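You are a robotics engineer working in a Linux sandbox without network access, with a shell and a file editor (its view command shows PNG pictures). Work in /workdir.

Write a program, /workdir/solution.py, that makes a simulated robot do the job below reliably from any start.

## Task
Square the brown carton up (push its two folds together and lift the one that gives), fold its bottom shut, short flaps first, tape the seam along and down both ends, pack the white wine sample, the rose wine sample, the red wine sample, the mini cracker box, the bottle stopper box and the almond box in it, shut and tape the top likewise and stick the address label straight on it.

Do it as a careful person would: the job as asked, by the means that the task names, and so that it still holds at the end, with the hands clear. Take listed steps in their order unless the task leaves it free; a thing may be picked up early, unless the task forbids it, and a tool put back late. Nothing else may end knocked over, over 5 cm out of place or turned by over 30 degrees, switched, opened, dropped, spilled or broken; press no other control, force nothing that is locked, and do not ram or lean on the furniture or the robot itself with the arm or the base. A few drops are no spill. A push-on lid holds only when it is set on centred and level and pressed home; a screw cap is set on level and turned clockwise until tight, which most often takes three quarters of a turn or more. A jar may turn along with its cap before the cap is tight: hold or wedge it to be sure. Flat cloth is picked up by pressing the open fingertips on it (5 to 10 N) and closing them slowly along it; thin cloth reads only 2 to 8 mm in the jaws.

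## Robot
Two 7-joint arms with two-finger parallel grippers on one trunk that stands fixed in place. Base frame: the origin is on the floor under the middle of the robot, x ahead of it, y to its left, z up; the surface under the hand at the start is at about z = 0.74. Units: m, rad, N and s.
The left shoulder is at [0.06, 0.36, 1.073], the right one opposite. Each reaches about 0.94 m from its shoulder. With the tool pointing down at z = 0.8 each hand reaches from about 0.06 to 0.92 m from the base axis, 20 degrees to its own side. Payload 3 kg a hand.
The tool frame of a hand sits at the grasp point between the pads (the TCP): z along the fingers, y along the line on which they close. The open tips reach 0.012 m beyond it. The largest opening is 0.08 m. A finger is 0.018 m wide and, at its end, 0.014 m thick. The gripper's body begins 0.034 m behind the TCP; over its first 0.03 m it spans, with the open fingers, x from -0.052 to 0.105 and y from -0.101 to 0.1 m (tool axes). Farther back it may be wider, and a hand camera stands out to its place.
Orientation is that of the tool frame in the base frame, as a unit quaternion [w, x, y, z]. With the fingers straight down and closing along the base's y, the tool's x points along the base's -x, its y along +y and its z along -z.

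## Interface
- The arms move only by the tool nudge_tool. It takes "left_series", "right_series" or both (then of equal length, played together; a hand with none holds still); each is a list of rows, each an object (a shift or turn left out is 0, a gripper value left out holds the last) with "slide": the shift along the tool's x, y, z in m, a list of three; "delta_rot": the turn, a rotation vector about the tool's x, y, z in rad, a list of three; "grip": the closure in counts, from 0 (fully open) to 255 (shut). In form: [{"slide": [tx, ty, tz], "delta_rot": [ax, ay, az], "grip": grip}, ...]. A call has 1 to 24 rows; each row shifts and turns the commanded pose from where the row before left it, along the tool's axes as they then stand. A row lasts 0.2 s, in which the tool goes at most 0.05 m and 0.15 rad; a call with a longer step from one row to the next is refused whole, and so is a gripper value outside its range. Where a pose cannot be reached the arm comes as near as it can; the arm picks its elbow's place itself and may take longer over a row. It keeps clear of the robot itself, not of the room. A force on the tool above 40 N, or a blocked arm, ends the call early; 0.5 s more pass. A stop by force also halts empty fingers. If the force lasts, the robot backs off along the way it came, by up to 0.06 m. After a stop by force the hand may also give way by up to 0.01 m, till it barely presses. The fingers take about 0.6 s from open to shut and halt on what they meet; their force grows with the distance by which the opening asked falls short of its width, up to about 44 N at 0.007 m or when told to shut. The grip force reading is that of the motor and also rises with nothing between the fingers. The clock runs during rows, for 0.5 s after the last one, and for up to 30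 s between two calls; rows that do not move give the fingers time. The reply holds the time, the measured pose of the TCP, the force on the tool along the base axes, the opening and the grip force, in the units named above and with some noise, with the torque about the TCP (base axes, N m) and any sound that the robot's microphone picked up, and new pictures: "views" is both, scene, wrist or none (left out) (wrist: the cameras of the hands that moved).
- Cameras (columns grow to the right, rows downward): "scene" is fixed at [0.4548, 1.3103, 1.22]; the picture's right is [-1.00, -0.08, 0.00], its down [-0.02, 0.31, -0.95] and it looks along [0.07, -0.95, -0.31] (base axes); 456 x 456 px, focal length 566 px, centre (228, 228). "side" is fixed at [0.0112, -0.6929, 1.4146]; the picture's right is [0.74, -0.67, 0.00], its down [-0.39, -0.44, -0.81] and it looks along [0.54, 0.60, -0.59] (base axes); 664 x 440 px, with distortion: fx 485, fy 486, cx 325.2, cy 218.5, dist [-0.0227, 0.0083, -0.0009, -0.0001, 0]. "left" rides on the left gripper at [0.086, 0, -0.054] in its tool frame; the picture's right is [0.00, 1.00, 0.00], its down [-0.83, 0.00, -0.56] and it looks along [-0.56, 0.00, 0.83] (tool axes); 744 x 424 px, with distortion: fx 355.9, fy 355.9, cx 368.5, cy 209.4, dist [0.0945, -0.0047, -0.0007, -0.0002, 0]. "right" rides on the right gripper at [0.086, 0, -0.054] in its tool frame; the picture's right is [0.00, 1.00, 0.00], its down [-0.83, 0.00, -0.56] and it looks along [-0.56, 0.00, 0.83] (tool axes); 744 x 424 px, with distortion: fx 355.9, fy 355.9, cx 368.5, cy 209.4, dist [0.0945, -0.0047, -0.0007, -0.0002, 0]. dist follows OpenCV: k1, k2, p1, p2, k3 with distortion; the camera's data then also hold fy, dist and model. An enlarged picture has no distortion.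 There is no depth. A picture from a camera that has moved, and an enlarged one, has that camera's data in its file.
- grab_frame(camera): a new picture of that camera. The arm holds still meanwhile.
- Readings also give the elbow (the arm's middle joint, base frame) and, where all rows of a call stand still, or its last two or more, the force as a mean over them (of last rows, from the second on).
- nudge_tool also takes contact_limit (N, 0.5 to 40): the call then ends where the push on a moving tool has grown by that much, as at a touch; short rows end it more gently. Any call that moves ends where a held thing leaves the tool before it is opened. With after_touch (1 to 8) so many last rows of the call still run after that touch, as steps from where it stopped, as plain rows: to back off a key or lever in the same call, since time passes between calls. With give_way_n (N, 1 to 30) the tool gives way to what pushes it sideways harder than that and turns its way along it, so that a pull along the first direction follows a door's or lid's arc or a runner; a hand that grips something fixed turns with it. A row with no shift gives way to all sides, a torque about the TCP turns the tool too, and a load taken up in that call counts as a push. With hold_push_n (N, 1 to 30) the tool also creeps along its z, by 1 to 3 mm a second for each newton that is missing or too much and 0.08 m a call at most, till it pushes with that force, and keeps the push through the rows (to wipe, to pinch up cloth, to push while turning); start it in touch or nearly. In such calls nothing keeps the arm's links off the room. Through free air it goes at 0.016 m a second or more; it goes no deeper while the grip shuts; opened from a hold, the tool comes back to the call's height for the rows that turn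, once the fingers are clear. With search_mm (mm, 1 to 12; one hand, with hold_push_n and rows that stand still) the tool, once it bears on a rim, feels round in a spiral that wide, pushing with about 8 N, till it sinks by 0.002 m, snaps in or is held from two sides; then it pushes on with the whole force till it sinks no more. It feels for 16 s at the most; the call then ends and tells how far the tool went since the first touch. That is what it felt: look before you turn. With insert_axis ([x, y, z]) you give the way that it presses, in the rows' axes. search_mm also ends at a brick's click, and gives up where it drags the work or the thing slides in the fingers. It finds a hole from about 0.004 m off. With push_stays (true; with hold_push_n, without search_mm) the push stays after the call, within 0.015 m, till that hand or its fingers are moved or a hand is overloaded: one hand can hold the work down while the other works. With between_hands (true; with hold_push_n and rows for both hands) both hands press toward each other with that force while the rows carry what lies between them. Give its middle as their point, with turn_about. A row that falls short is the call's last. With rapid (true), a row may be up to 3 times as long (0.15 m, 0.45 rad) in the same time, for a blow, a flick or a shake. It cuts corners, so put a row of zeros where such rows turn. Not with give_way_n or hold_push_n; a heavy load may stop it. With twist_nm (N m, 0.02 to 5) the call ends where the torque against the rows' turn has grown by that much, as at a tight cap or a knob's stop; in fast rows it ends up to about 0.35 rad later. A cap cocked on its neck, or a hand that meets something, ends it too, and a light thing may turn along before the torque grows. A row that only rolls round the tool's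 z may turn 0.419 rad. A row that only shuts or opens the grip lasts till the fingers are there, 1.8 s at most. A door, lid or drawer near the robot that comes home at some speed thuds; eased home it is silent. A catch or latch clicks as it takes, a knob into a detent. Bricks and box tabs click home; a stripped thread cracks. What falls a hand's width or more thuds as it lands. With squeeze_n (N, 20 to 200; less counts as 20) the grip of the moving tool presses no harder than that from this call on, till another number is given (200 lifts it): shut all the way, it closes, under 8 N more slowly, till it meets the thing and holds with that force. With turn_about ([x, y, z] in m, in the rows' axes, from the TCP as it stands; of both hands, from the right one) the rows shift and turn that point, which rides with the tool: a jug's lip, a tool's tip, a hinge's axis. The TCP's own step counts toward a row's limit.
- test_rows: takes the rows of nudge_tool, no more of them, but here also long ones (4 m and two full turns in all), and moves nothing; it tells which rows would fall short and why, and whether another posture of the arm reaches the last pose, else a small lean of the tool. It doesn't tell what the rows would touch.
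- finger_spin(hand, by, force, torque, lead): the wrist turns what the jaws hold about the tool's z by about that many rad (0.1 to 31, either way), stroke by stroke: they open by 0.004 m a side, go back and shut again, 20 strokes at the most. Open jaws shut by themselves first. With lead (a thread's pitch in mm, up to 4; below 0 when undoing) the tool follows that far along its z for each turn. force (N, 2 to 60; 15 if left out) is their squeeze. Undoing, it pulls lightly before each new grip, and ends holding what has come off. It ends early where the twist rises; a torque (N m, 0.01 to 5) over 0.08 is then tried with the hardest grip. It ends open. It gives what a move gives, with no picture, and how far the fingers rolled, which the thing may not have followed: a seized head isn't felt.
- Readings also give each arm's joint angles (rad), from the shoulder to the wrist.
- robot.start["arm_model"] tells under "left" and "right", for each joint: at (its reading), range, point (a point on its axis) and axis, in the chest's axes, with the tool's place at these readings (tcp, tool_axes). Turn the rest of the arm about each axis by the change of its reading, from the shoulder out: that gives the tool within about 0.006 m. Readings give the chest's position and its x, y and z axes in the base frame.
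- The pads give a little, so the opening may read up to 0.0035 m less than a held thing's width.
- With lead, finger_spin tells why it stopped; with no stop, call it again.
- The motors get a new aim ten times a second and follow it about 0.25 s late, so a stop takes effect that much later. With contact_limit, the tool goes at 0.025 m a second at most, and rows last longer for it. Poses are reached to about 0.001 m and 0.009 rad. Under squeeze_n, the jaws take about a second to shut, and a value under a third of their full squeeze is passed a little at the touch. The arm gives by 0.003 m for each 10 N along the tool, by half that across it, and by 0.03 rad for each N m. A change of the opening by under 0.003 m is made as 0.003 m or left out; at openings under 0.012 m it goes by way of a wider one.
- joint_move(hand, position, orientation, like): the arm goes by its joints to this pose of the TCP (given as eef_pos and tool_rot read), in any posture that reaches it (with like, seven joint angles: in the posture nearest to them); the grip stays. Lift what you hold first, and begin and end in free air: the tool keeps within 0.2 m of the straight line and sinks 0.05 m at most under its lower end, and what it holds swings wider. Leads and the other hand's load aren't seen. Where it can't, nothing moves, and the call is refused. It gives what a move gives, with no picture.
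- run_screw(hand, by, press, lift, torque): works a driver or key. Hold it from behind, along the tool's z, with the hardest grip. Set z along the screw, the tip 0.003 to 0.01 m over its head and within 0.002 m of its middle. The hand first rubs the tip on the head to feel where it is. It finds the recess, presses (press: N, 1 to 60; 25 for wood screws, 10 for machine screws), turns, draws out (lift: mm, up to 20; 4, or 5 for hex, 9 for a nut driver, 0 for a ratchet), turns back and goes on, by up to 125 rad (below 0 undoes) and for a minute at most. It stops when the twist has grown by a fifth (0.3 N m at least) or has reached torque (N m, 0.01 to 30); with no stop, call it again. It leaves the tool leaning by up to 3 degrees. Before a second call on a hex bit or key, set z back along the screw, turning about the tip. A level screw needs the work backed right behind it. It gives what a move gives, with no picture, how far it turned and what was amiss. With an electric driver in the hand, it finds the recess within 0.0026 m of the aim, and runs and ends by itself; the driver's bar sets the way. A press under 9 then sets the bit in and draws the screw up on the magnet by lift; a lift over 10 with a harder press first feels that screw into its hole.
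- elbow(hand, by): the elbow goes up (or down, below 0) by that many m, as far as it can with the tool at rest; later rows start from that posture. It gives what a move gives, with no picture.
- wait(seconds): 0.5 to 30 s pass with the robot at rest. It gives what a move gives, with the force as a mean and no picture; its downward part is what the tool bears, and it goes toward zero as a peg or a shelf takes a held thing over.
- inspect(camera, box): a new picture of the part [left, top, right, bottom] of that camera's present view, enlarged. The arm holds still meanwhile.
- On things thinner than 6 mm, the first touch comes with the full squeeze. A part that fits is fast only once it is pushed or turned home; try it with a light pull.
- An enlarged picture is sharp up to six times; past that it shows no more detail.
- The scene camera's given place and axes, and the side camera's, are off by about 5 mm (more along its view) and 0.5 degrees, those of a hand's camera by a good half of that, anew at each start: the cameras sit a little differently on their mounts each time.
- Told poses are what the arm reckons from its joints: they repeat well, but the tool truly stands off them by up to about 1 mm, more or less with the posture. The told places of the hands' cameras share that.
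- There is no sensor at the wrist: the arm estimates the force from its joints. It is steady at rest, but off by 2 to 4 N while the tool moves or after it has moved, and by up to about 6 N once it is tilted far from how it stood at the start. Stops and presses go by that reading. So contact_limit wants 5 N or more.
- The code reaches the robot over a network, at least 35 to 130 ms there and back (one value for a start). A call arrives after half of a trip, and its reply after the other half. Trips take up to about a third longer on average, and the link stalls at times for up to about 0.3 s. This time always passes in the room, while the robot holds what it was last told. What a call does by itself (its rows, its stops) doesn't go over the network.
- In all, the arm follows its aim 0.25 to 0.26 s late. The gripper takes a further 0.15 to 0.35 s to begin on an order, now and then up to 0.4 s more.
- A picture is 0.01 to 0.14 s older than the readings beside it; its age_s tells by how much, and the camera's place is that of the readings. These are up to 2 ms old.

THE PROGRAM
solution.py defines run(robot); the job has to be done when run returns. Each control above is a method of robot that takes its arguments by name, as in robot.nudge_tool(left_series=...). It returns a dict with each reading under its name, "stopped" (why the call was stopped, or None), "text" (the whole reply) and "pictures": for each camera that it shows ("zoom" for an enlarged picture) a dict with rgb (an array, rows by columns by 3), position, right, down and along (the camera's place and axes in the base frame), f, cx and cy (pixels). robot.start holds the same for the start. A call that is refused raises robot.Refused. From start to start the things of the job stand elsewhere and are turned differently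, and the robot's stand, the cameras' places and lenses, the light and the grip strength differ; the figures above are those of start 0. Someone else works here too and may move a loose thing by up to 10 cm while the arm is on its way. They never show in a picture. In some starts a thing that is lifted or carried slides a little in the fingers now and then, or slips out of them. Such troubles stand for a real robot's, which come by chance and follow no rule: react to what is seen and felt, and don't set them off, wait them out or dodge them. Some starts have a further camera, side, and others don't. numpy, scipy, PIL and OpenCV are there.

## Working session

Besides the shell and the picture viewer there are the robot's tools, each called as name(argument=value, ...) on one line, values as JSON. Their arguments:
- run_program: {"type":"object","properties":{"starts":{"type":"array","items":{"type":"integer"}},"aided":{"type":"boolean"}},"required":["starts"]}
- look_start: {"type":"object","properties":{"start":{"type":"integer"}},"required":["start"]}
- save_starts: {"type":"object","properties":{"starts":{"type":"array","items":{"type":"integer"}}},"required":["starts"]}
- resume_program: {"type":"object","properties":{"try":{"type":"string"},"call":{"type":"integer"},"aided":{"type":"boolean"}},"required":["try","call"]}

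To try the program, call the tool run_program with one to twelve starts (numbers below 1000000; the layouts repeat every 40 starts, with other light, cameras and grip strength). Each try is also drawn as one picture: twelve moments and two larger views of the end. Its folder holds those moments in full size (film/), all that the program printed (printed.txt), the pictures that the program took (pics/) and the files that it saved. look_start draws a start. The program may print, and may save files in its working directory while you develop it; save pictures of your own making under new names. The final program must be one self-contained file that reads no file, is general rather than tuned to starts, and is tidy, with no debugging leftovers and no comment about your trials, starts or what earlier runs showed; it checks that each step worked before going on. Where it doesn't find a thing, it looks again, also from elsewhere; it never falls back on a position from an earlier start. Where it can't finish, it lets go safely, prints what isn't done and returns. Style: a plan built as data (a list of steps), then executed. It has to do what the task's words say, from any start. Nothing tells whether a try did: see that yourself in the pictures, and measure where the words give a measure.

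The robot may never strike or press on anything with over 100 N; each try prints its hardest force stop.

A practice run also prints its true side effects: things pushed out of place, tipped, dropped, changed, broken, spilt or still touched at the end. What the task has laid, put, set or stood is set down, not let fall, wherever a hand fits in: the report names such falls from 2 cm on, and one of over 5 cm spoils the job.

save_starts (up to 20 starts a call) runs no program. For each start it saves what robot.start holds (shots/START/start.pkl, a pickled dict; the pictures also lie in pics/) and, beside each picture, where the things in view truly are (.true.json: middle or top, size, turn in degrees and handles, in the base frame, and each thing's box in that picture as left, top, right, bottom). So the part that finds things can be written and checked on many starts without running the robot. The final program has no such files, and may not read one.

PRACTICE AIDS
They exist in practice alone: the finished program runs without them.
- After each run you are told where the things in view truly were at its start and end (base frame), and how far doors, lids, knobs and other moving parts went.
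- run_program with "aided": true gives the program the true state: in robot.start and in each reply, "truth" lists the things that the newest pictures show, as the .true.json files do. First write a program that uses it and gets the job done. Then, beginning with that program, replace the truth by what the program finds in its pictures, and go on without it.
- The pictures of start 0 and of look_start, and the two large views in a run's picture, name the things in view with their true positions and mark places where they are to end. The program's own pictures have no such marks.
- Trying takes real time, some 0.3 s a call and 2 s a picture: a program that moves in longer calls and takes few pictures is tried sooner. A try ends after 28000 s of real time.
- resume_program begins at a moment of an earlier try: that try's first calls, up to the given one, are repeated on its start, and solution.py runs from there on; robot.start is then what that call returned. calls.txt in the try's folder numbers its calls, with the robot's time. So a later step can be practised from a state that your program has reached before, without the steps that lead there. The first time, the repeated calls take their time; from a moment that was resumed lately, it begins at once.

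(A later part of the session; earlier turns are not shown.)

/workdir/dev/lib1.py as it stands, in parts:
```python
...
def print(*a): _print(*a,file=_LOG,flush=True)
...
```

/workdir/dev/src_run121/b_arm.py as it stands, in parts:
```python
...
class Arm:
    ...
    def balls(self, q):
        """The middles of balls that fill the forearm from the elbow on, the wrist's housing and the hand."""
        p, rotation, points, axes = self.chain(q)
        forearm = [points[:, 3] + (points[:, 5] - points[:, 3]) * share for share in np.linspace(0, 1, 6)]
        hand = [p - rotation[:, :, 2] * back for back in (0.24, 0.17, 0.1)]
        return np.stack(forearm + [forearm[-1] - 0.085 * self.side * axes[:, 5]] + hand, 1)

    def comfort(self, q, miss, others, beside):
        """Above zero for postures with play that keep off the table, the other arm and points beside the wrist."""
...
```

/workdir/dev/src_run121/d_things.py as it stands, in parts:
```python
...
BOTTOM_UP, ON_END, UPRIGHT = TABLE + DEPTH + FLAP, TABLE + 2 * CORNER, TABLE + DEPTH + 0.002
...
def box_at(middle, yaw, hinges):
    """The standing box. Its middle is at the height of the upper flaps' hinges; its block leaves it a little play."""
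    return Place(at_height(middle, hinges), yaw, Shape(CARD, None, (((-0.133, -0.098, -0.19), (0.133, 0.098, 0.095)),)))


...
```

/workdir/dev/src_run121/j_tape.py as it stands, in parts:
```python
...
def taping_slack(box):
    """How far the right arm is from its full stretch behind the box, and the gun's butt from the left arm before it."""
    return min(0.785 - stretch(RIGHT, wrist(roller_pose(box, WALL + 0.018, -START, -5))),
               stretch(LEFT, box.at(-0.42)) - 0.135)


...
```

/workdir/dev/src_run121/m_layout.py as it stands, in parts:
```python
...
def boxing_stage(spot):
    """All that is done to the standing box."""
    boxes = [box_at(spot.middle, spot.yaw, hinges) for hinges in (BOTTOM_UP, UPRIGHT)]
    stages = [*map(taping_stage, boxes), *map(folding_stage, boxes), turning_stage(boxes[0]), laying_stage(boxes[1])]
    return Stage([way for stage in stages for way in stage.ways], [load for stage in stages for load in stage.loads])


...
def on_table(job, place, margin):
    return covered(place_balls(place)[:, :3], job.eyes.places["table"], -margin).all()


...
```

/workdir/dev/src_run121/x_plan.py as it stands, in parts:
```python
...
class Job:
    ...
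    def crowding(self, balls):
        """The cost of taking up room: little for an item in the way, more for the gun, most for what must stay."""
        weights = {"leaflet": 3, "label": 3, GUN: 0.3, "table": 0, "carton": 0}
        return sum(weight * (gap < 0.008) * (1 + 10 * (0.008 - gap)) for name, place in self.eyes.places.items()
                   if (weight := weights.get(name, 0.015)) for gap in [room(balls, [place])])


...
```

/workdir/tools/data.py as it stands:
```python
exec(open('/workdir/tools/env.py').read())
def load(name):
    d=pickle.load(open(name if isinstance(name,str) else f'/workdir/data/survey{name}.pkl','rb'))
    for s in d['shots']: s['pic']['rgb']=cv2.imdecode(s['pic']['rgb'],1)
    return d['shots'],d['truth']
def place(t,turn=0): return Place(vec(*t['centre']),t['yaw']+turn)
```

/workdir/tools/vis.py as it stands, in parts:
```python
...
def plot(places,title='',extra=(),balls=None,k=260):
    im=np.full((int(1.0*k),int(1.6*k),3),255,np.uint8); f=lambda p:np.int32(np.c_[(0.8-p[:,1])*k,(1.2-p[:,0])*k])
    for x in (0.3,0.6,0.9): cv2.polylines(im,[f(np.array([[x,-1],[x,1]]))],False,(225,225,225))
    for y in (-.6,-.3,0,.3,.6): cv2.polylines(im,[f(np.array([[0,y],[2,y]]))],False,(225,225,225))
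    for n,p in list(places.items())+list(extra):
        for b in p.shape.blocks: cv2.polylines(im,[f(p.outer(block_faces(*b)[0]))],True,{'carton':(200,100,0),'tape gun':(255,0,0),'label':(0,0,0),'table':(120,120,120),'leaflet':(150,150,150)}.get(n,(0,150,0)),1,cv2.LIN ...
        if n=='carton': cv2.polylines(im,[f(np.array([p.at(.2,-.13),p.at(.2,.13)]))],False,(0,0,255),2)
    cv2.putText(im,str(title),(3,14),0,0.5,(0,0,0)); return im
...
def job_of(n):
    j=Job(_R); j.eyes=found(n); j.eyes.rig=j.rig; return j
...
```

```bash
cd /workdir && cat src/b_arm.py src/i_flaps.py; cat > /tmp/g6.py <<'EOF'
exec(open('/workdir/tools/vis.py').read())
for n in eval(sys.argv[1]):
    j=job_of(n); T=j.eyes.places['table']; print(n)
    for yaw in (0,6,12,18):
      for y in (0,.05,.1,.15,.2):
        o=[]
        for over in (-.005,.02):
            x=next(x for x in np.arange(.45,.8,.002) if on_table(j,box_at((x,y),yaw,BOTTOM_UP),-over)); s=box_at((x,y),yaw,BOTTOM_UP); st=boxing_stage(s)
            c=[j.rig.comfort(h,p) for h,_,p in st.ways]
            o.append('x%.3f slack %.3f/%.3f crowd %.2f c%.2f@%d'%(x,taping_slack(s),taping_slack(box_at((x,y),yaw,UPRIGHT)),j.crowding(st.balls()),min(c),np.argmin(c)))
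        print(yaw,y,' | '.join(o))
EOF
export OMP_NUM_THREADS=1 OPENBLAS_NUM_THREADS=1; python3 /tmp/g6.py [37,33] > /tmp/o1 2>&1 & python3 tools/p3.py [35] ; wait; cat /tmp/o1
```

```text
# ---------------------------------------------------------------- arm kinematics

class Arm:
    """The kinematics of one arm, worked out for many postures at once."""

    def __init__(self, start, hand):
        model = start["arm_model"][hand]
        origin, axes = np.array(start["chest position"]), np.array(start["chest axes"]).T
        self.side = SIDE[hand]
        self.zero = np.array(model["at"])
        self.low, self.high = np.array(model["range"]).T
        self.low[3] = 0.55  # the elbow is never quite stretched
        self.points = np.array(model["point"]) @ axes.T + origin
        self.axes = np.array([unit(axes @ axis) for axis in model["axis"]])
        self.tcp = axes @ model["tcp"] + origin
        self.tool = axes @ np.array(model["tool_axes"]).T
        self.cross = np.array([np.cross(axis, -np.eye(3)) for axis in self.axes])
        low = vec(-1.6, -1.2, -1.8, 0.6, -2.4, 0.2, self.low[6])
        high = vec(1.6, 1.4, 1.8, 2.8, 2.4, 2.6, self.high[6])
        self.seeds = np.random.default_rng(0).uniform(low, high, (120, 7))

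    def chain(self, q):
        """The tool's positions and rotations, and each joint's point and axis."""
        rotation, offset = np.tile(np.eye(3), (len(q), 1, 1)), np.zeros((len(q), 3))
        points, axes = [], []
        for i, k in enumerate(self.cross):
            point = rotation @ self.points[i] + offset
            points.append(point)
            axes.append(rotation @ self.axes[i])
            angle = (q[:, i] - self.zero[i])[:, None, None]
            rotation = rotation @ (np.eye(3) + np.sin(angle) * k + (1 - np.cos(angle)) * (k @ k))
            offset = point - rotation @ self.points[i]
        return rotation @ self.tcp + offset, rotation @ self.tool, np.stack(points, 1), np.stack(axes, 1)

    def play(self, q):
        return np.minimum(q - self.low, self.high - q)

    def solve(self, q, pose, rounds):
        """Postures near q that reach the pose, easing off the joint limits, and what each misses it by."""
        for _ in range(rounds):
            p, rotation, points, axes = self.chain(q)
            error = np.hstack([pose[0] - p, 0.3 * to_rotvec(pose[1] @ rotation.transpose(0, 2, 1))])
            jacobian = np.concatenate([np.cross(axes, p[:, None] - points), 0.3 * axes], 2)
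            damping = 1e-4 + 0.3 * (error ** 2).sum(1)
            square = jacobian.transpose(0, 2, 1) @ jacobian + damping[:, None, None] * np.eye(6)
            ease = 0.2 * np.sign(self.low + self.high - 2 * q) * np.maximum(0, 0.4 - self.play(q))
            rest = error - np.einsum("nji,nj->ni", jacobian, ease)
            step = ease + (jacobian @ np.linalg.solve(square, rest[..., None]))[..., 0]
            q = np.clip(q + step, self.low, self.high)
        return q, np.linalg.norm(error, axis=1)

    def balls(self, q):
        """The middles of balls that fill the forearm from the elbow on, the wrist's housing and the hand."""
        p, rotation, points, axes = self.chain(q)
        forearm = [points[:, 3] + (points[:, 5] - points[:, 3]) * share for share in np.linspace(0, 1, 6)]
        hand = [p - rotation[:, :, 2] * back for back in (0.24, 0.17, 0.1)]
        return np.stack(forearm + [forearm[-1] - 0.085 * self.side * axes[:, 5]] + hand, 1)

    def comfort(self, q, miss, others, beside):
        """Above zero for postures with play that keep off the table, the other arm and points beside the wrist."""
        balls = self.balls(q)[:, :7]
        x, y, z = balls[:, 0].T
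        lacking = [1.05 - z, 0.16 - self.side * y, -0.12 - x, 0.27 - np.hypot(x, y),
                   TABLE + 0.125 - balls[..., 2].min(1)]
        cramped = (4, 3, 3, 3, 6) @ np.maximum(lacking, 0)
        for part, points, gap in ((balls[:, :6], others, 0.19), (balls[:, 5:], beside, 0.06)):
            if points is not None:
                cramped += 6 * np.maximum(0, gap - np.linalg.norm(part[:, :, None] - points, axis=3).min((1, 2)))
        return np.minimum(self.play(q).min(1), 0.45) - cramped - 100 * np.maximum(0, miss - 0.001)

    def plan(self, way, now=None, others=None, beside=None):
        """The best posture in which to begin a way of poses, and its least comfort along the way."""
        q, miss = self.solve(self.seeds if now is None else np.vstack([now, self.seeds]), way[0], 30)
        score = self.comfort(q, miss, others, beside)
        kept = np.argsort(-score)[:40]
        first, q, score = q[kept], q[kept], score[kept]
        for pose in in_steps(way, 0.08, 0.3):
            q, miss = self.solve(q, pose, 5)
            score = np.minimum(score, self.comfort(q, miss, others, beside))
        effort = 0.02 * np.abs(first[:, [0, 2, 4]]).sum(1)
        if now is not None:
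            effort += 0.01 * np.abs(first - now).sum(1)
        best = np.argmax(score - effort)
        return first[best], score[best]



# ---------------------------------------------------------------- folding the flaps
# The box's length points away from the robot, its "across" to the robot's left.

STANDING, CREASED, SHUT = (0, 0, 0, 0), (75, 50, 75, 50), (90, 90, 90, 90)
FOLD_STATES = STANDING, (72, 0, 72, 0), (75, 50, 75, 0), (75, 0, 75, 50), CREASED, SHUT


def short_flap_pose(box, hand, angle):
    """An open hand whose inner finger has folded the short flap at its end to an angle.

    Where the box stands far out the wrists lean apart, so that one arm gets past the other.
    """
    far = far_hand(box)
    lean = SIDE[hand] * np.interp(stretch(far, box.at(0.2)), [0.74, 0.78], [0, 7])
    lever = np.interp(angle, [0, 40], [0.06, 0.05])
    inward = lever * sin(angle) - 0.002 * cos(angle) - np.interp(angle, [80, 110], [0.054, 0.042])
    height = lever * cos(angle) + 0.002 * sin(angle) - 0.004 + TIP
    along, across = (LENGTH / 2 - inward) * (1 if hand == far else -1), -0.0265 * SIDE[far] - 0.054 * sin(lean)
    return box.at(along, across, height), leaning(box.across, lean, SIDE[far] * box.across)


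def edge_pose(box, hand, angle, press, lean=15):
    """An open hand with both fingertips on the edge of the long flap at its side, folded to an angle."""
    outward = SIDE[hand] * box.across
    rotation = leaning(outward, lean, outward)
    edge = box.at(0, SIDE[hand] * (WIDTH / 2 - FLAP * sin(angle)), FLAP * cos(angle) + 0.00175 * sin(angle) - press)
    return edge + rotation @ (0.003, 0, -TIP), rotation


def folding_stage(box):
    return Stage([(hand, OPEN, [short_flap_pose(box, hand, angle) for angle in (-15, 40, 122)]) for hand in HANDS],
                 [place_balls(box)])


def fold_short_flaps(rig, box):
    """Folds both short flaps well past level and holds them there, so that they stay nearly shut."""
    far = far_hand(box)

    def sweep(first, last):
        rig.follow({hand: [short_flap_pose(box, hand, a) for a in span(first, last, 8)] for hand in HANDS},
                   pressing=True)

    for hand in (OTHER[far], far):
        ready = short_flap_pose(box, hand, -15)
        above = moved(ready, 0.05 * UP)
        aside = moved(above, 0.08 * UP + 0.15 * SIDE[hand] * box.across - 0.05 * box.along * (hand == far))
        rig.swing(hand, aside, above, ready, short_flap_pose(box, hand, 122))
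        rig.move(hand, above, ready)
    sweep(-15, 122)
    rig.wait(5)
    sweep(122, 50)
    rig.follow({hand: [(at_height(rig.aim[hand][0], box.middle[2] + 0.115), rig.aim[hand][1])] for hand in HANDS})


def crease_long_flap(job, hand, midway=None):
    """Folds a long flap flat, and holds it there so that it stays half shut."""
    rig, box = job.rig, job.box

    def pressed(angle):
        return edge_pose(box, hand, angle, 0.0045, np.interp(angle, [0, 35, 60], [15, 30, 15]) if midway else 15)

    rig.move(hand, edge_pose(box, hand, 0, -0.05), edge_pose(box, hand, 0, -0.012))
    rig.move(hand, pressed(0), pace=0.002, pressing=True)
    rig.move(hand, *map(pressed, span(0, 35, 4)), pressing=True)
    job.creased.add(hand)
    if midway:
        midway()
    rig.move(hand, *map(pressed, span(35, 86, 5)), pressing=True)
    rig.wait(4)
    rig.move(hand, *(edge_pose(box, hand, a, np.interp(a, [30, 86], [-0.005, 0.002])) for a in span(86, 30, 7)))
    rig.move(hand, moved(rig.aim[hand], 0.06 * UP + 0.1 * SIDE[hand] * box.across), watch_pose(hand, box))


def fold_three_flaps(job):
    """Short flaps first; one hand holds them down till the first long flap is over them."""
    rig, holder = job.rig, far_hand(job.box)
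    folder = OTHER[holder]
    fold_short_flaps(rig, job.box)
    rig.shift(folder, 0.3 * SIDE[folder] * job.box.across + 0.08 * UP)
    rig.swing(folder, watch_pose(folder, job.box), *(edge_pose(job.box, folder, angle, 0) for angle in (0, 88)))
    job.eyes.box([folder], (72, 0, 72, 0))
    box = job.box
    hold = box.at(0, 0.05 * SIDE[holder], TIP - 0.004), aimed(-UP, SIDE[holder] * box.across)

    def let_go():
        rig.shift(holder, 0.03 * UP, pace=0.01)
        rig.shift(holder, 0.085 * UP)
        rig.move(holder, watch_pose(holder, box))

    rig.move(holder, moved(hold, 0.11 * UP), moved(hold, 0.05 * UP))
    rig.move(holder, hold, pace=0.005, pressing=True)
    crease_long_flap(job, folder, midway=let_go)


def fold_flaps(job):
    rig, eyes = job.rig, job.eyes
    rig.grip({LEFT: OPEN, RIGHT: OPEN})
    for _ in range(5):
        _, left, _, right = eyes.box(HANDS, *FOLD_STATES)
        if max(left, right) < 25:
            job.creased.clear()
        left_to_do = set(HANDS) - job.creased or eyes.upright_flaps()
        if not left_to_do:
            return
        if job.creased:
            crease_long_flap(job, min(left_to_do))
        else:
            centre_box(job)
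            fold_three_flaps(job)
    raise Trouble("a long flap stands up again")
35 23s whi^8 ros^7 red/-15/-15^8 min^8 alm^7 DRAG bottle stopper box hold None
37
0 0 x0.648 slack -0.015/-0.015 crowd 0.35 c-12.04@4 | x0.622 slack 0.010/0.010 crowd 0.35 c-4.71@2
0 0.05 x0.636 slack -0.014/-0.014 crowd 0.33 c-4.09@2 | x0.610 slack 0.011/0.011 crowd 0.31 c-1.43@2
0 0.1 x0.626 slack -0.018/-0.018 crowd 0.00 c-0.88@2 | x0.600 slack 0.007/0.007 crowd 0.00 c0.17@0
0 0.15 x0.614 slack -0.023/-0.023 crowd 0.00 c0.02@1 | x0.590 slack -0.000/-0.000 crowd 0.00 c0.22@7
0 0.2 x0.604 slack -0.033/-0.033 crowd 0.02 c-16.88@1 | x0.578 slack -0.009/-0.009 crowd 0.02 c0.22@7
6 0 x0.640 slack -0.033/-0.033 crowd 3.49 c-8.88@2 | x0.614 slack -0.008/-0.008 crowd 0.35 c-3.25@2
6 0.05 x0.628 slack -0.033/-0.033 crowd 0.33 c-11.33@1 | x0.602 slack -0.008/-0.008 crowd 0.00 c0.17@2
6 0.1 x0.618 slack -0.038/-0.038 crowd 0.00 c-12.77@0 | x0.592 slack -0.013/-0.013 crowd 0.00 c0.18@7
6 0.15 x0.606 slack -0.044/-0.044 crowd 0.00 c-16.03@0 | x0.582 slack -0.022/-0.022 crowd 0.00 c0.10@1
6 0.2 x0.596 slack -0.055/-0.055 crowd 0.02 c-15.46@1 | x0.570 slack -0.032/-0.032 crowd 0.02 c-14.30@1
12 0 x0.630 slack -0.048/-0.048 crowd 3.52 c-11.14@1 | x0.604 slack -0.022/-0.022 crowd 3.40 c-1.20@1
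12 0.05 x0.618 slack -0.049/-0.049 crowd 0.31 c-13.73@1 | x0.594 slack -0.026/-0.026 crowd 0.00 c-2.34@1
12 0.1 x0.608 slack -0.055/-0.055 crowd 0.00 c-16.85@1 | x0.582 slack -0.030/-0.030 crowd 0.00 c-8.15@1
12 0.15 x0.596 slack -0.062/-0.062 crowd 0.00 c-19.68@1 | x0.572 slack -0.040/-0.040 crowd 0.00 c-10.66@1
12 0.2 x0.586 slack -0.074/-0.074 crowd 0.02 c-21.21@1 | x0.560 slack -0.051/-0.051 crowd 0.02 c-18.41@0
18 0 x0.638 slack -0.078/-0.078 crowd 3.45 c-14.80@1 | x0.612 slack -0.053/-0.053 crowd 3.43 c-12.48@1
18 0.05 x0.628 slack -0.082/-0.082 crowd 0.00 c-17.31@1 | x0.602 slack -0.057/-0.057 crowd 0.00 c-15.25@1
18 0.1 x0.616 slack -0.087/-0.087 crowd 0.00 c-18.64@1 | x0.592 slack -0.065/-0.065 crowd 0.00 c-18.03@0
18 0.15 x0.606 slack -0.097/-0.097 crowd 0.00 c-18.62@1 | x0.580 slack -0.074/-0.074 crowd 0.00 c-20.10@1
18 0.2 x0.594 slack -0.108/-0.108 crowd 0.02 c-18.19@0 | x0.570 slack -0.087/-0.087 crowd 0.02 c-19.42@1
33
0 0 x0.634 slack -0.002/-0.002 crowd 3.72 c-10.64@2 | x0.608 slack 0.024/0.024 crowd 0.39 c-3.65@2
0 0.05 x0.622 slack -0.000/-0.000 crowd 0.35 c-2.71@2 | x0.596 slack 0.025/0.025 crowd 0.35 c0.11@2
0 0.1 x0.610 slack -0.002/-0.002 crowd 0.34 c0.21@7 | x0.584 slack 0.022/0.022 crowd 0.33 c0.16@0
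0 0.15 x0.596 slack -0.006/-0.006 crowd 0.00 c0.21@7 | x0.572 slack 0.016/0.016 crowd 0.00 c0.25@7
0 0.2 x0.584 slack -0.015/-0.015 crowd 0.00 c0.17@1 | x0.558 slack 0.009/0.009 crowd 0.00 c0.25@7
6 0 x0.626 slack -0.020/-0.020 crowd 3.73 c-4.29@2 | x0.600 slack 0.006/0.006 crowd 3.49 c-1.65@2
6 0.05 x0.614 slack -0.020/-0.020 crowd 3.43 c-0.61@2 | x0.588 slack 0.006/0.006 crowd 0.35 c0.21@0
6 0.1 x0.602 slack -0.023/-0.023 crowd 0.32 c0.10@1 | x0.576 slack 0.002/0.002 crowd 0.00 c0.19@0
6 0.15 x0.590 slack -0.029/-0.029 crowd 0.00 c-0.85@1 | x0.564 slack -0.005/-0.005 crowd 0.00 c0.20@7
6 0.2 x0.576 slack -0.037/-0.037 crowd 0.00 c-15.47@0 | x0.552 slack -0.015/-0.015 crowd 0.00 c0.19@7
12 0 x0.616 slack -0.034/-0.034 crowd 3.85 c-9.37@1 | x0.592 slack -0.011/-0.011 crowd 3.63 c0.09@1
12 0.05 x0.604 slack -0.035/-0.035 crowd 3.57 c-12.14@1 | x0.578 slack -0.011/-0.011 crowd 3.41 c0.19@7
12 0.1 x0.592 slack -0.040/-0.040 crowd 0.33 c-12.28@1 | x0.566 slack -0.016/-0.016 crowd 0.00 c0.18@7
12 0.15 x0.580 slack -0.047/-0.047 crowd 0.00 c-16.56@0 | x0.554 slack -0.024/-0.024 crowd 0.00 c0.07@1
12 0.2 x0.568 slack -0.058/-0.058 crowd 0.00 c-15.95@1 | x0.542 slack -0.035/-0.035 crowd 0.00 c-14.43@1
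18 0 x0.620 slack -0.061/-0.061 crowd 3.83 c-13.27@1 | x0.594 slack -0.036/-0.036 crowd 3.77 c-10.01@1
18 0.05 x0.608 slack -0.063/-0.063 crowd 3.52 c-15.54@1 | x0.582 slack -0.038/-0.038 crowd 3.42 c-13.14@1
18 0.1 x0.596 slack -0.069/-0.069 crowd 0.31 c-18.66@1 | x0.570 slack -0.045/-0.045 crowd 0.00 c-16.34@1
18 0.15 x0.584 slack -0.077/-0.077 crowd 0.00 c-20.08@1 | x0.558 slack -0.054/-0.054 crowd 0.00 c-19.77@1
18 0.2 x0.572 slack -0.089/-0.089 crowd 0.00 c-19.80@0 | x0.546 slack -0.066/-0.066 crowd 0.00 c-20.57@0
```

```bash
cd /workdir; cat src/m_layout.py
```

```text
# ---------------------------------------------------------------- making room

def boxing_stage(spot):
    """All that is done to the standing box."""
    boxes = [box_at(spot.middle, spot.yaw, hinges) for hinges in (BOTTOM_UP, UPRIGHT)]
    stages = [*map(taping_stage, boxes), *map(folding_stage, boxes), turning_stage(boxes[0]), laying_stage(boxes[1])]
    return Stage([way for stage in stages for way in stage.ways], [load for stage in stages for load in stage.loads])


def box_work(job):
    return boxing_stage(job.spot)


def on_table(job, place, margin):
    return covered(place_balls(place)[:, :3], job.eyes.places["table"], -margin).all()


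def best_place(job, places, stage_at, cost):
    """The place for a stage that best weighs the arms' comfort against what is in the way and a further cost."""
    balls = stage_at(Place(TABLE * UP, 0, places[0].shape)).balls()
    costs = [job.crowding(carried(balls, (at_height(place.middle, 0), place.axes))) + cost(place) for place in places]
    best, least = None, 3.0
    for index in np.argsort(costs):
        needed = 0.25 - (least - costs[index]) / 2
        if needed > 0.24:
            break
        comfort = stage_at(places[index]).comfort(job.rig, max(needed, 0.03))
        if comfort > max(needed, 0.03):
            best, least = places[index], costs[index] + 2 * max(0, 0.25 - comfort)
    log('    best', best and (best.middle[:2], best.yaw), '%.2f' % least)  # dev
    if not best:
        raise Trouble("there is no room to work in")
    return best


def choose_places(job):
    """Chooses where the box will stand and where the flat carton is squared up."""
    blank, gun = job.eyes.places["carton"], job.eyes.places[GUN]
    fetching = hand_balls(0.05, *GUN_HOLD.way(gun))
    spots = [box_at(p, p[2], BOTTOM_UP)
             for p in grid(np.arange(0.47, 0.62, 0.02), np.arange(-0.1, 0.27, 0.02), range(-15, 16, 5))]
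    spots = [spot for spot in spots if on_table(job, spot, 0.005) and taping_slack(spot) > 0.012]
    job.spot = best_place(job, spots, boxing_stage,
                          lambda spot: abs(spot.middle[0] - 0.53) + 0.3 * abs(spot.middle[1] - 0.11)
                          + 0.002 * abs(spot.yaw) + 0.3 * (room(fetching, [spot]) < 0))
    flats = [Place(at_height(p, TABLE), p[2], blank.shape)
             for p in grid(np.arange(0.5, 0.67, 0.02), np.arange(-0.1, 0.17, 0.02), range(-110, -59, 10))]
    job.flat = best_place(job, [flat for flat in flats if on_table(job, flat, 0.01)], squaring_stage,
                          lambda flat: 0.2 * np.linalg.norm(flat.middle - blank.middle)
                          + 0.5 * abs(flat.middle[0] - 0.58) + 0.3 * abs(flat.middle[1] - 0.02)
                          + 0.001 * abs(flat.yaw + 90))


def busy_room(stage):
    """Balls for the room that a stage takes near the table."""
    balls = stage.balls()
    return balls[balls[:, 2] - balls[:, 3] < TABLE + 0.12]


def packable(job, place, others, holds=PACKING_HOLDS):
    return any(hold.suits(job.rig, place, others, packing_goal(job.spot)) for hold in holds)


def item_parking(job, name, hold, busy):
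    """The nearest place that is out of the way and good for packing from; the right hand just passes an item on."""
    now, others = job.eyes.places[name], job.eyes.others(name)
    box = [box_at(job.spot.middle, job.spot.yaw, UPRIGHT)] * (hold.hand == LEFT)
    places = [Place(at_height(p, TABLE), p[2], now.shape)
              for p in grid(np.arange(0.34, 0.85, 0.025), np.arange(-0.2, 0.75, 0.025), range(0, 360, 45))
              if all(0.36 < stretch(hand, p) < 0.78 for hand in (LEFT, hold.hand))]
    twist = hold.twist(hold.pose(now))
    places.sort(key=lambda place: math.dist(place.middle, now.middle)
                + 0.0005 * abs(hold.twist(hold.pose(place)) - twist))
    return next((place for gap in (0.035, 0.015) for place in places
                 if on_table(job, place, 0.025) and room(place_balls(place), others) > gap
                 and (hold.hand == RIGHT or room(busy, [place]) > 0.015)
                 and packable(job, place, others + box, PACKING_HOLDS[:2])
                 and hold.level.suits(job.rig, place, others, hold.pose(now))), None)


def gun_parking(job, busy, hold=GUN_HOLD):
    """The gun's own place, or the nearest to it that is out of the way."""
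    home, now, others = job.gun_home, job.eyes.places[GUN], job.eyes.others(GUN)
    places = [Place(at_height(p, TABLE), p[2], FLAT_GUN)
              for p in grid(np.arange(0.38, 0.87, 0.02), np.arange(-0.7, -0.05, 0.02), range(-105, 106, 15))]
    places.sort(key=lambda place: np.linalg.norm(place.middle - home.middle) + 0.002 * abs(place.yaw))
    return next((place for place, gap in [(home, 0.003), *product(places, [0.012])]
                 if gun_fits(job, place, gap) and room(busy, [place]) > gap + 0.004
                 and room(hand_balls(0.05, GUN_HOLD.pose(place)), others) > gap - 0.003
                 and gun_suits(job, place, job.spot)
                 and (hold is GUN_HOLD or hold.level.suits(job.rig, place, others, hold.pose(now)))), None)


def move_thing(job, name, busy):
    """Sets a thing down where it is out of the way and easy to take. Tells whether there was a way to try that."""
    hold = first_hold(job, name, GUN_HOLDS if name == GUN else MOVING_HOLDS)
    place = hold and (gun_parking(job, busy, hold) if name == GUN else item_parking(job, name, hold, busy))
    if place and take(job, name, [hold], hold.level.pose(place)):
        put_at(job, replace(place, shape=job.eyes.places[name].shape))
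    return bool(place)


def clear_items(job, busy, names):
    """Moves those of some items that are in the way, or hard to take for packing, and any that hem them in."""
    places, box = job.eyes.places, box_at(job.spot.middle, job.spot.yaw, UPRIGHT)
    for _ in range(16):
        awkward = [name for name in names
                   if room(busy, [places[name]]) < 0.006
                   or not packable(job, places[name], job.eyes.others(name) + [box])]
        log('    awkward', awkward)  # dev
        if not awkward:
            return
        beside = [item.name for item in ITEMS if item.name in places and item.name not in awkward
                  and room(place_balls(places[item.name]), [places[name] for name in awkward]) < 0.03]
        if not (any(move_thing(job, name, busy) for name in awkward + beside)
                or any(drag_thing(job, name) for name in sorted(awkward + beside, key=FRAIL.__eq__))):
            break
    raise Trouble(f"the {awkward[0]} cannot be got at")


def make_room(job):
    """Moves the gun and the items out of the way of the work, and to where they can be taken later."""
    choose_places(job)
    dragging = list(map(place_balls, drag_way(job.box, job.flat, job.crowding)))
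    squaring, boxing = squaring_stage(job.flat), boxing_stage(job.spot)
    coming = Stage(squaring.ways + boxing.ways, dragging + squaring.loads + boxing.loads)
    clear_items(job, busy_room(coming), [item.name for item in ITEMS])
    put_gun_away(job, lambda job: coming)
```

```bash
cd /workdir; cat tools/p3.py; cat /tmp/g6.py; cat src/x_plan.py src/y_run.py; wc -l solution.py
```

```text
exec(open('/workdir/tools/vis.py').read())
def chk(job,poses,pre=(),post=()):
    w=low_way(job,poses); h=job.held[1].hand; c=job.rig.comfort(h,[*pre,*w[::3],w[-1],*post])
    return '^%d'%(100*(max(p[0][2] for p in w)-TABLE))+('' if c>.2 else '(c%.2f)'%c)
def take(job,name,holds,goal):
    h=first_hold(job,name,holds,goal); job.held=h and (name,h)
    if not h: out.append('NOTAKE')
    return h
def put_at(job,place):
    name,h=job.held; now=h.pose(job.eyes.places[name])
    out.append(name[:3]+('' if h.pitch==h.roll==0 else '/%d/%d'%(h.pitch,h.roll))+'R'*(h.hand==RIGHT)+chk(job,[now,*replace(h,roll=0).onward(place,now)[::-1]])); job.eyes.places[name]=place
def drag_thing(job,name):
    cv2.imwrite('/tmp/p%d.png'%n,plot(job.eyes.places,n,[('carton',job.spot),('carton',job.flat)],k=300)); raise Trouble('DRAG '+name+' hold %s'%first_hold(job,name,MOVING_HOLDS))
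def tape(j,coming):
    put_gun_away(j,lambda j:taping_stage(j.box)); g=P[GUN]; j.held=GUN,GUN_HOLD; st=taping_stage(j.box).ways[0][2]
    a=chk(j,[GUN_HOLD.pose(g),*GUN_HOLD.onward(g,ready_pose(j.box))],post=st); p=gun_parking(j,busy_room(coming(j)))
    if not p: out.append('NOPARK'); p=g
    out.append('| G'+a+chk(j,GUN_HOLD.onward(p,ready_pose(j.box))[::-1],pre=st)+'m'*int(np.linalg.norm(p.middle-g.middle)>0)); P[GUN]=p; put_gun_away(j,coming)
for n in eval(sys.argv[1]):
    j=job_of(n); t0=time.time(); LOG.clear(); out=[]; P=j.eyes.places; j.gun_home=P[GUN]
    try:
        make_room(j); out[:0]=['%.2f %.2f %.0f'%(*l[1][0],l[1][1]) for l in LOG if 'best' in l[0]]
        b=j.box; k=0
        while k<6:
            w=[b]+drag_way(b,j.flat,j.crowding); m=len(dragging_points(w)[LEFT]); k+=1; b=w[m-1]
            if m==len(w): break
        out.append('d%d'%k)
        P['carton']=j.spot; tape(j,box_work)
        P['carton']=box_at(j.spot.middle,j.spot.yaw,UPRIGHT)
        for i in ITEMS:
            if h:=take(j,i.name,PACKING_HOLDS,packing_goal(j.box)):
                s=chk(j,[h.pose(P[i.name]),*h.onward(P[i.name],packing_goal(j.box))])
                if 'c' in s: out.append(i.name[:3]+s)
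            del P[i.name]
        tape(j,label_work)
        s=label_work(j); out.append('lab %d c%.2f'%(peeling_skew(j.rig,P['label']),s.comfort(j.rig,-9)))
    except Trouble as t: out.append(t)
    print(n,'%.0fs'%(time.time()-t0),*out,flush=True)
exec(open('/workdir/tools/vis.py').read())
for n in eval(sys.argv[1]):
    j=job_of(n); T=j.eyes.places['table']; print(n)
    for yaw in (0,6,12,18):
      for y in (0,.05,.1,.15,.2):
        o=[]
        for over in (-.005,.02):
            x=next(x for x in np.arange(.45,.8,.002) if on_table(j,box_at((x,y),yaw,BOTTOM_UP),-over)); s=box_at((x,y),yaw,BOTTOM_UP); st=boxing_stage(s)
            c=[j.rig.comfort(h,p) for h,_,p in st.ways]
            o.append('x%.3f slack %.3f/%.3f crowd %.2f c%.2f@%d'%(x,taping_slack(s),taping_slack(box_at((x,y),yaw,UPRIGHT)),j.crowding(st.balls()),min(c),np.argmin(c)))
        print(yaw,y,' | '.join(o))


# ---------------------------------------------------------------- the plan

class Job:
    """The robot and what is known of the work so far."""

    def __init__(self, robot):
        self.rig = Rig(robot)
        self.eyes = Eyes(self.rig)
        self.flat = self.spot = self.tube = self.gun_home = self.held = self.pinch = None
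        self.squeezed = self.rolled = False
        self.creased, self.dragged = set(), []

    @property
    def box(self):
        return self.eyes.places["carton"]

    def crowding(self, balls):
        """The cost of taking up room: little for an item in the way, more for the gun, most for what must stay."""
        weights = {"leaflet": 3, "label": 3, GUN: 0.3, "table": 0, "carton": 0}
        return sum(weight * (gap < 0.008) * (1 + 10 * (0.008 - gap)) for name, place in self.eyes.places.items()
                   if (weight := weights.get(name, 0.015)) for gap in [room(balls, [place])])


def look_round(job):
    missing = job.eyes.learn(job.eyes.survey())
    for name, place in job.eyes.places.items(): compare(name, place, 0.003)  # dev
    for name in missing:
        job.eyes.locate(name)
    job.gun_home = job.eyes.places[GUN]


def put_back(job):
    """Sets down what a hand holds where it was taken; if the arm sticks on the way, it goes round by its joints."""
    rig, (name, hold) = job.rig, job.held
    try:
        if rig.aim[hold.hand][1][2, 0] > 0.5:
            carry(job, ready_pose(job.spot))
        put_at(job, job.eyes.places[name])
    except Trouble:
        if rig.holds(hold.hand):
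            rig.rise(hold.hand, FREE)
            rig.swing(hold.hand, *hold.way(job.eyes.places[name]))
        raise


def clear_hands(job):
    """Takes the hands off the work and rests them. What they hold is put back, what they lost is looked for."""
    rig, (name, hold) = job.rig, job.held or (None, None)
    empty = [hand for hand in HANDS if not (hold and hand == hold.hand and rig.holds(hand))]
    lost = hold and hold.hand in empty
    if lost:
        job.eyes.places[name] = replace(job.eyes.places[name], middle=at_height(rig.pose(hold.hand)[0], TABLE))
    with suppress(Trouble):
        rig.follow({hand: [moved(rig.pose(hand), -0.03 * rig.pose(hand)[1][:, 2])] for hand in empty}, pace=0.01)
    for hand in sorted(empty, key=lambda hand: -rig.pose(hand)[0][2]) * 2:  # one may have to wait for the other
        with suppress(Trouble):
            rig.rest(hand)
    for hand in empty:
        rig.swing(hand, REST[hand])
    if lost:
        with suppress(Unseen):
            job.eyes.locate(name)
        job.held = None
    elif hold:
        put_back(job)
        rig.rest(*HANDS)


@dataclass(frozen=True)
class Step:
    """A step of the plan. Each looks at the state of the work first and checks its result, so it can be tried again."""
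    name: str
    action: object
    arguments: tuple = ()
    attempts: int = 4
    needed: bool = True


PLAN = [
    Step("look round", look_round),
    Step("make room", make_room, attempts=7),
    Step("square the carton up", square_up, attempts=6),
    Step("stand the carton bottom up", stand_up),
    Step("fold the bottom shut", fold_flaps),
    Step("tape the bottom", tape_seam, (box_work,), attempts=10),
    Step("lay the tape gun aside", put_gun_away, (box_work,), attempts=6),
    Step("turn the box over", turn_over),
    *(Step(f"pack the {item.name}", pack, (item,)) for item in ITEMS),
    Step("fold the top shut", fold_flaps),
    Step("tape the top", tape_seam, (label_work,), attempts=10),
    Step("put the tape gun back", put_gun_away, (label_work,), needed=False),
    Step("stick the label on", stick_label),
    Step("press the label down", press_label, attempts=2),
    Step("take the hands clear", clear_hands),
]


def carry_out(job, step):
    """Tells whether a step worked within its attempts."""
    mishaps = Trouble, job.rig.robot.Refused
    for _ in range(step.attempts):
        try:
            if job.held:
                clear_hands(job)
            step.action(job, *step.arguments)
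            return True
        except mishaps as mishap:
            print(f"{step.name}: {mishap}")
            trouble(job)  # dev
            with suppress(*mishaps):
                clear_hands(job)
    return False


def run(robot):
    job, undone = Job(robot), list(PLAN)
    for step in PLAN:
        if carry_out(job, step):
            undone.remove(step)
        elif step.needed:
            break
    print("Not done: " + "; ".join(step.name for step in undone) if undone
          else "The parcel is packed, taped and labelled.")
2457 solution.py
```

```bash
cd /workdir; grep -n "taping_slack" src/*.py; sed -n '/^def taping_slack/,/^def /p' src/j_tape.py; sed -n '/^def centre_box/,/^def /p' src/*.py; sed -n '/^def taping_stage/,/^def /p' src/j_tape.py; sed -n '/^def box_at/,/^def /p' src/*.py; grep -n "BOTTOM_UP\b.*=" src/*.py | head; cat tools/vis.py | head -40
```

```text
src/j_tape.py:41:def taping_slack(box):
src/k_pack.py:54:    if math.dist(box.middle[:2], spot.middle[:2]) < 0.025 and abs(box.yaw - spot.yaw) < 7 and taping_slack(box) > 0:
src/m_layout.py:44:    spots = [spot for spot in spots if on_table(job, spot, 0.005) and taping_slack(spot) > 0.012]
def taping_slack(box):
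    """How far the right arm is from its full stretch behind the box, and the gun's butt from the left arm before it."""
    return min(0.785 - stretch(RIGHT, wrist(roller_pose(box, WALL + 0.018, -START, -5))),
               stretch(LEFT, box.at(-0.42)) - 0.135)


def gun_fits(job, gun, gap):
def centre_box(job):
    """Slides the box back to its spot between both hands, if it has strayed."""
    rig, box, spot = job.rig, job.box, job.spot
    if math.dist(box.middle[:2], spot.middle[:2]) < 0.025 and abs(box.yaw - spot.yaw) < 7 and taping_slack(box) > 0:
        return
    folds = job.eyes.box(HANDS, *FOLD_STATES)
    stops = [(at_height(place.at(0.06), box.middle[2] - 0.012), place.across) for place in (job.box, spot)]
    come_to_walls(rig, stops)
    rig.follow(wall_poses(stops[:1], -0.03))
    rig.follow(wall_poses(stops, 0.003), pace=0.004, swing=0.03, pressing=True)
    rig.follow(wall_poses(stops[1:], -0.03), pace=0.006)
    leave_walls(rig, spot)
    job.eyes.places["carton"] = box_at(spot.middle, spot.yaw, box.middle[2])
    job.eyes.box(HANDS, folds)


def roll_box(rig, stops):
def taping_stage(box):
    stops = (WALL, -START, -5), (WALL, 0.002, -5), (0.03, 0.01, 8), (-CORNER, 0.01, 48), (-WALL, -DOWN, STEEP), *LEAVING
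    way = coming_way(box) + [roller_pose(box, *stop) for stop in stops]
    return Stage([(RIGHT, 0.022, way + way[:1])], [carried(GUN_BALLS, *way[1:])])


def taping_slack(box):
def box_at(middle, yaw, hinges):
    """The standing box. Its middle is at the height of the upper flaps' hinges; its block leaves it a little play."""
    return Place(at_height(middle, hinges), yaw, Shape(CARD, None, (((-0.133, -0.098, -0.19), (0.133, 0.098, 0.095)),)))


@dataclass(frozen=True)
class Item:
    """A thing to pack: where along the box and how high the hand lets go, and the gap then cleared beside it."""
    name: str
    along: float
    height: float
    gap: tuple = ()


ITEMS = [
    Item("white wine sample", 0.0245, 0.796, (-0.046, 0.062)),
    Item("rose wine sample", -0.0255, 0.785, (-0.056, 0.052)),
    Item("red wine sample", 0.0245, 0.796, (-0.066, 0.042)),
    Item(FRAIL, -0.0255, 0.787, (-0.038, 0.038)),
    Item("bottle stopper box", 0.002, 0.781),
    Item("almond box", 0.0, 0.795),
]
MOVABLE = [GUN] + [item.name for item in ITEMS]


# ---------------------------------------------------------------- room
# What moves is filled with balls, each a row of x, y, z and radius.

HAND_BALLS = np.array(
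    [(0, y, z, 0.023) for y in np.linspace(-0.082, 0.082, 9) for z in (-0.057, -0.09)]
    + [(0.0845, 0, -0.054, 0.02), (0.05, 0, -0.085, 0.015), (-0.036, 0, -0.052, 0.018), (0, -0.065, -0.118, 0.025)]
    + [(0, 0, z, 0.046) for z in (-0.13, -0.17, -0.21, -0.25)])


def finger_balls(opening):
src/d_things.py:114:BOTTOM_UP, ON_END, UPRIGHT = TABLE + DEPTH + FLAP, TABLE + 2 * CORNER, TABLE + DEPTH + 0.002
exec(open('/workdir/tools/data.py').read())
import time
LOG=[]
def log(*a): LOG.append(a)
def views_of(shots,cams):
    out=[]
    for s in shots:
        v=View(cams[s['hand']],s['pic']); r=s['reading']; h=s['hand']
        def pose(h):
            w,x,y,z=r[h+'_tool_rot']; return np.array(r[h+'_eef_pos']),Rotation.from_quat([x,y,z,w]).as_matrix()
        o=OTHER[h]; arm=ARM[o].balls(np.array(r[o+'_joint angles'])[None])[0,:7]
        v.hide(np.vstack([carried(finger_balls(r[h+'_grip_width']),pose(h)),hand_balls(r[o+'_grip_width'],pose(o)),np.insert(arm,3,.07,1)])); out.append(v)
    return out
def draw(v,guesses,reach=None,k=1):
    im=cv2.resize((v.picture['rgb']*(.6+.4*v.clear[...,None])).astype(np.uint8),None,fx=k,fy=k,interpolation=cv2.INTER_CUBIC)
    for g in guesses:
        F=g.faces(g.values); e,p,o=v.outline(F)
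        for q in v.pixels(v.position+p): cv2.circle(im,np.int32((q+.5)*k).tolist(),1,(0,255,255),-1)
        if reach:
            e,r,s=v.borders(F,g.paint,reach)
            for q,w in zip(v.pixels(v.position+r@v.axes.T),s):
                if w>.3: cv2.circle(im,np.int32((q+.5)*k).tolist(),1,(255,0,255),-1)
    return im
def sheet(ims,cols,w=None):
    if w: ims=[cv2.resize(i,(w,w*i.shape[0]//i.shape[1]),interpolation=cv2.INTER_AREA) for i in ims]
    H=max(i.shape[0] for i in ims); W=max(i.shape[1] for i in ims); ims=[np.pad(i,((0,H-i.shape[0]),(0,W-i.shape[1]),(0,0))) for i in ims]
    while len(ims)%cols: ims.append(ims[0]*0)
    cv2.imwrite('/workdir/view/a.png',np.vstack([np.hstack(ims[i:i+cols]) for i in range(0,len(ims),cols)])[...,::-1])
def true_places(truth):
    T={}
    for n,t in truth.items():
        if 'yaw' not in t or 'centre' not in t: continue
        p=Place(at_height(t['centre'],TABLE),t['yaw'])
        if n=='brown carton': T['carton']=Place(p.at(.085),p.yaw)
        elif n=='red tape gun': T['tape gun']=p
        elif n=='address label': T['label']=Place(p.middle,p.yaw+90)
        elif n=='carton leaflet': T['leaflet']=Place(p.at(0,-.092),p.yaw+90)
        elif n in SHAPES: T[n]=p
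    for n,p in T.items(): p.shape=SHAPES[n][0]
    return T
```

```bash
cd /workdir; cat > /tmp/g7.py <<'E'
exec(open('/workdir/tools/vis.py').read())
ims=[]
for n in (33,35,37):
    j=job_of(n); ims.append(plot(j.eyes.places,n,[],k=300))
cv2.imwrite('view/a.png',np.hstack(ims)); print(ims[0].shape)
E
python3 /tmp/g7.py
```

```text
(300, 480, 3)
```

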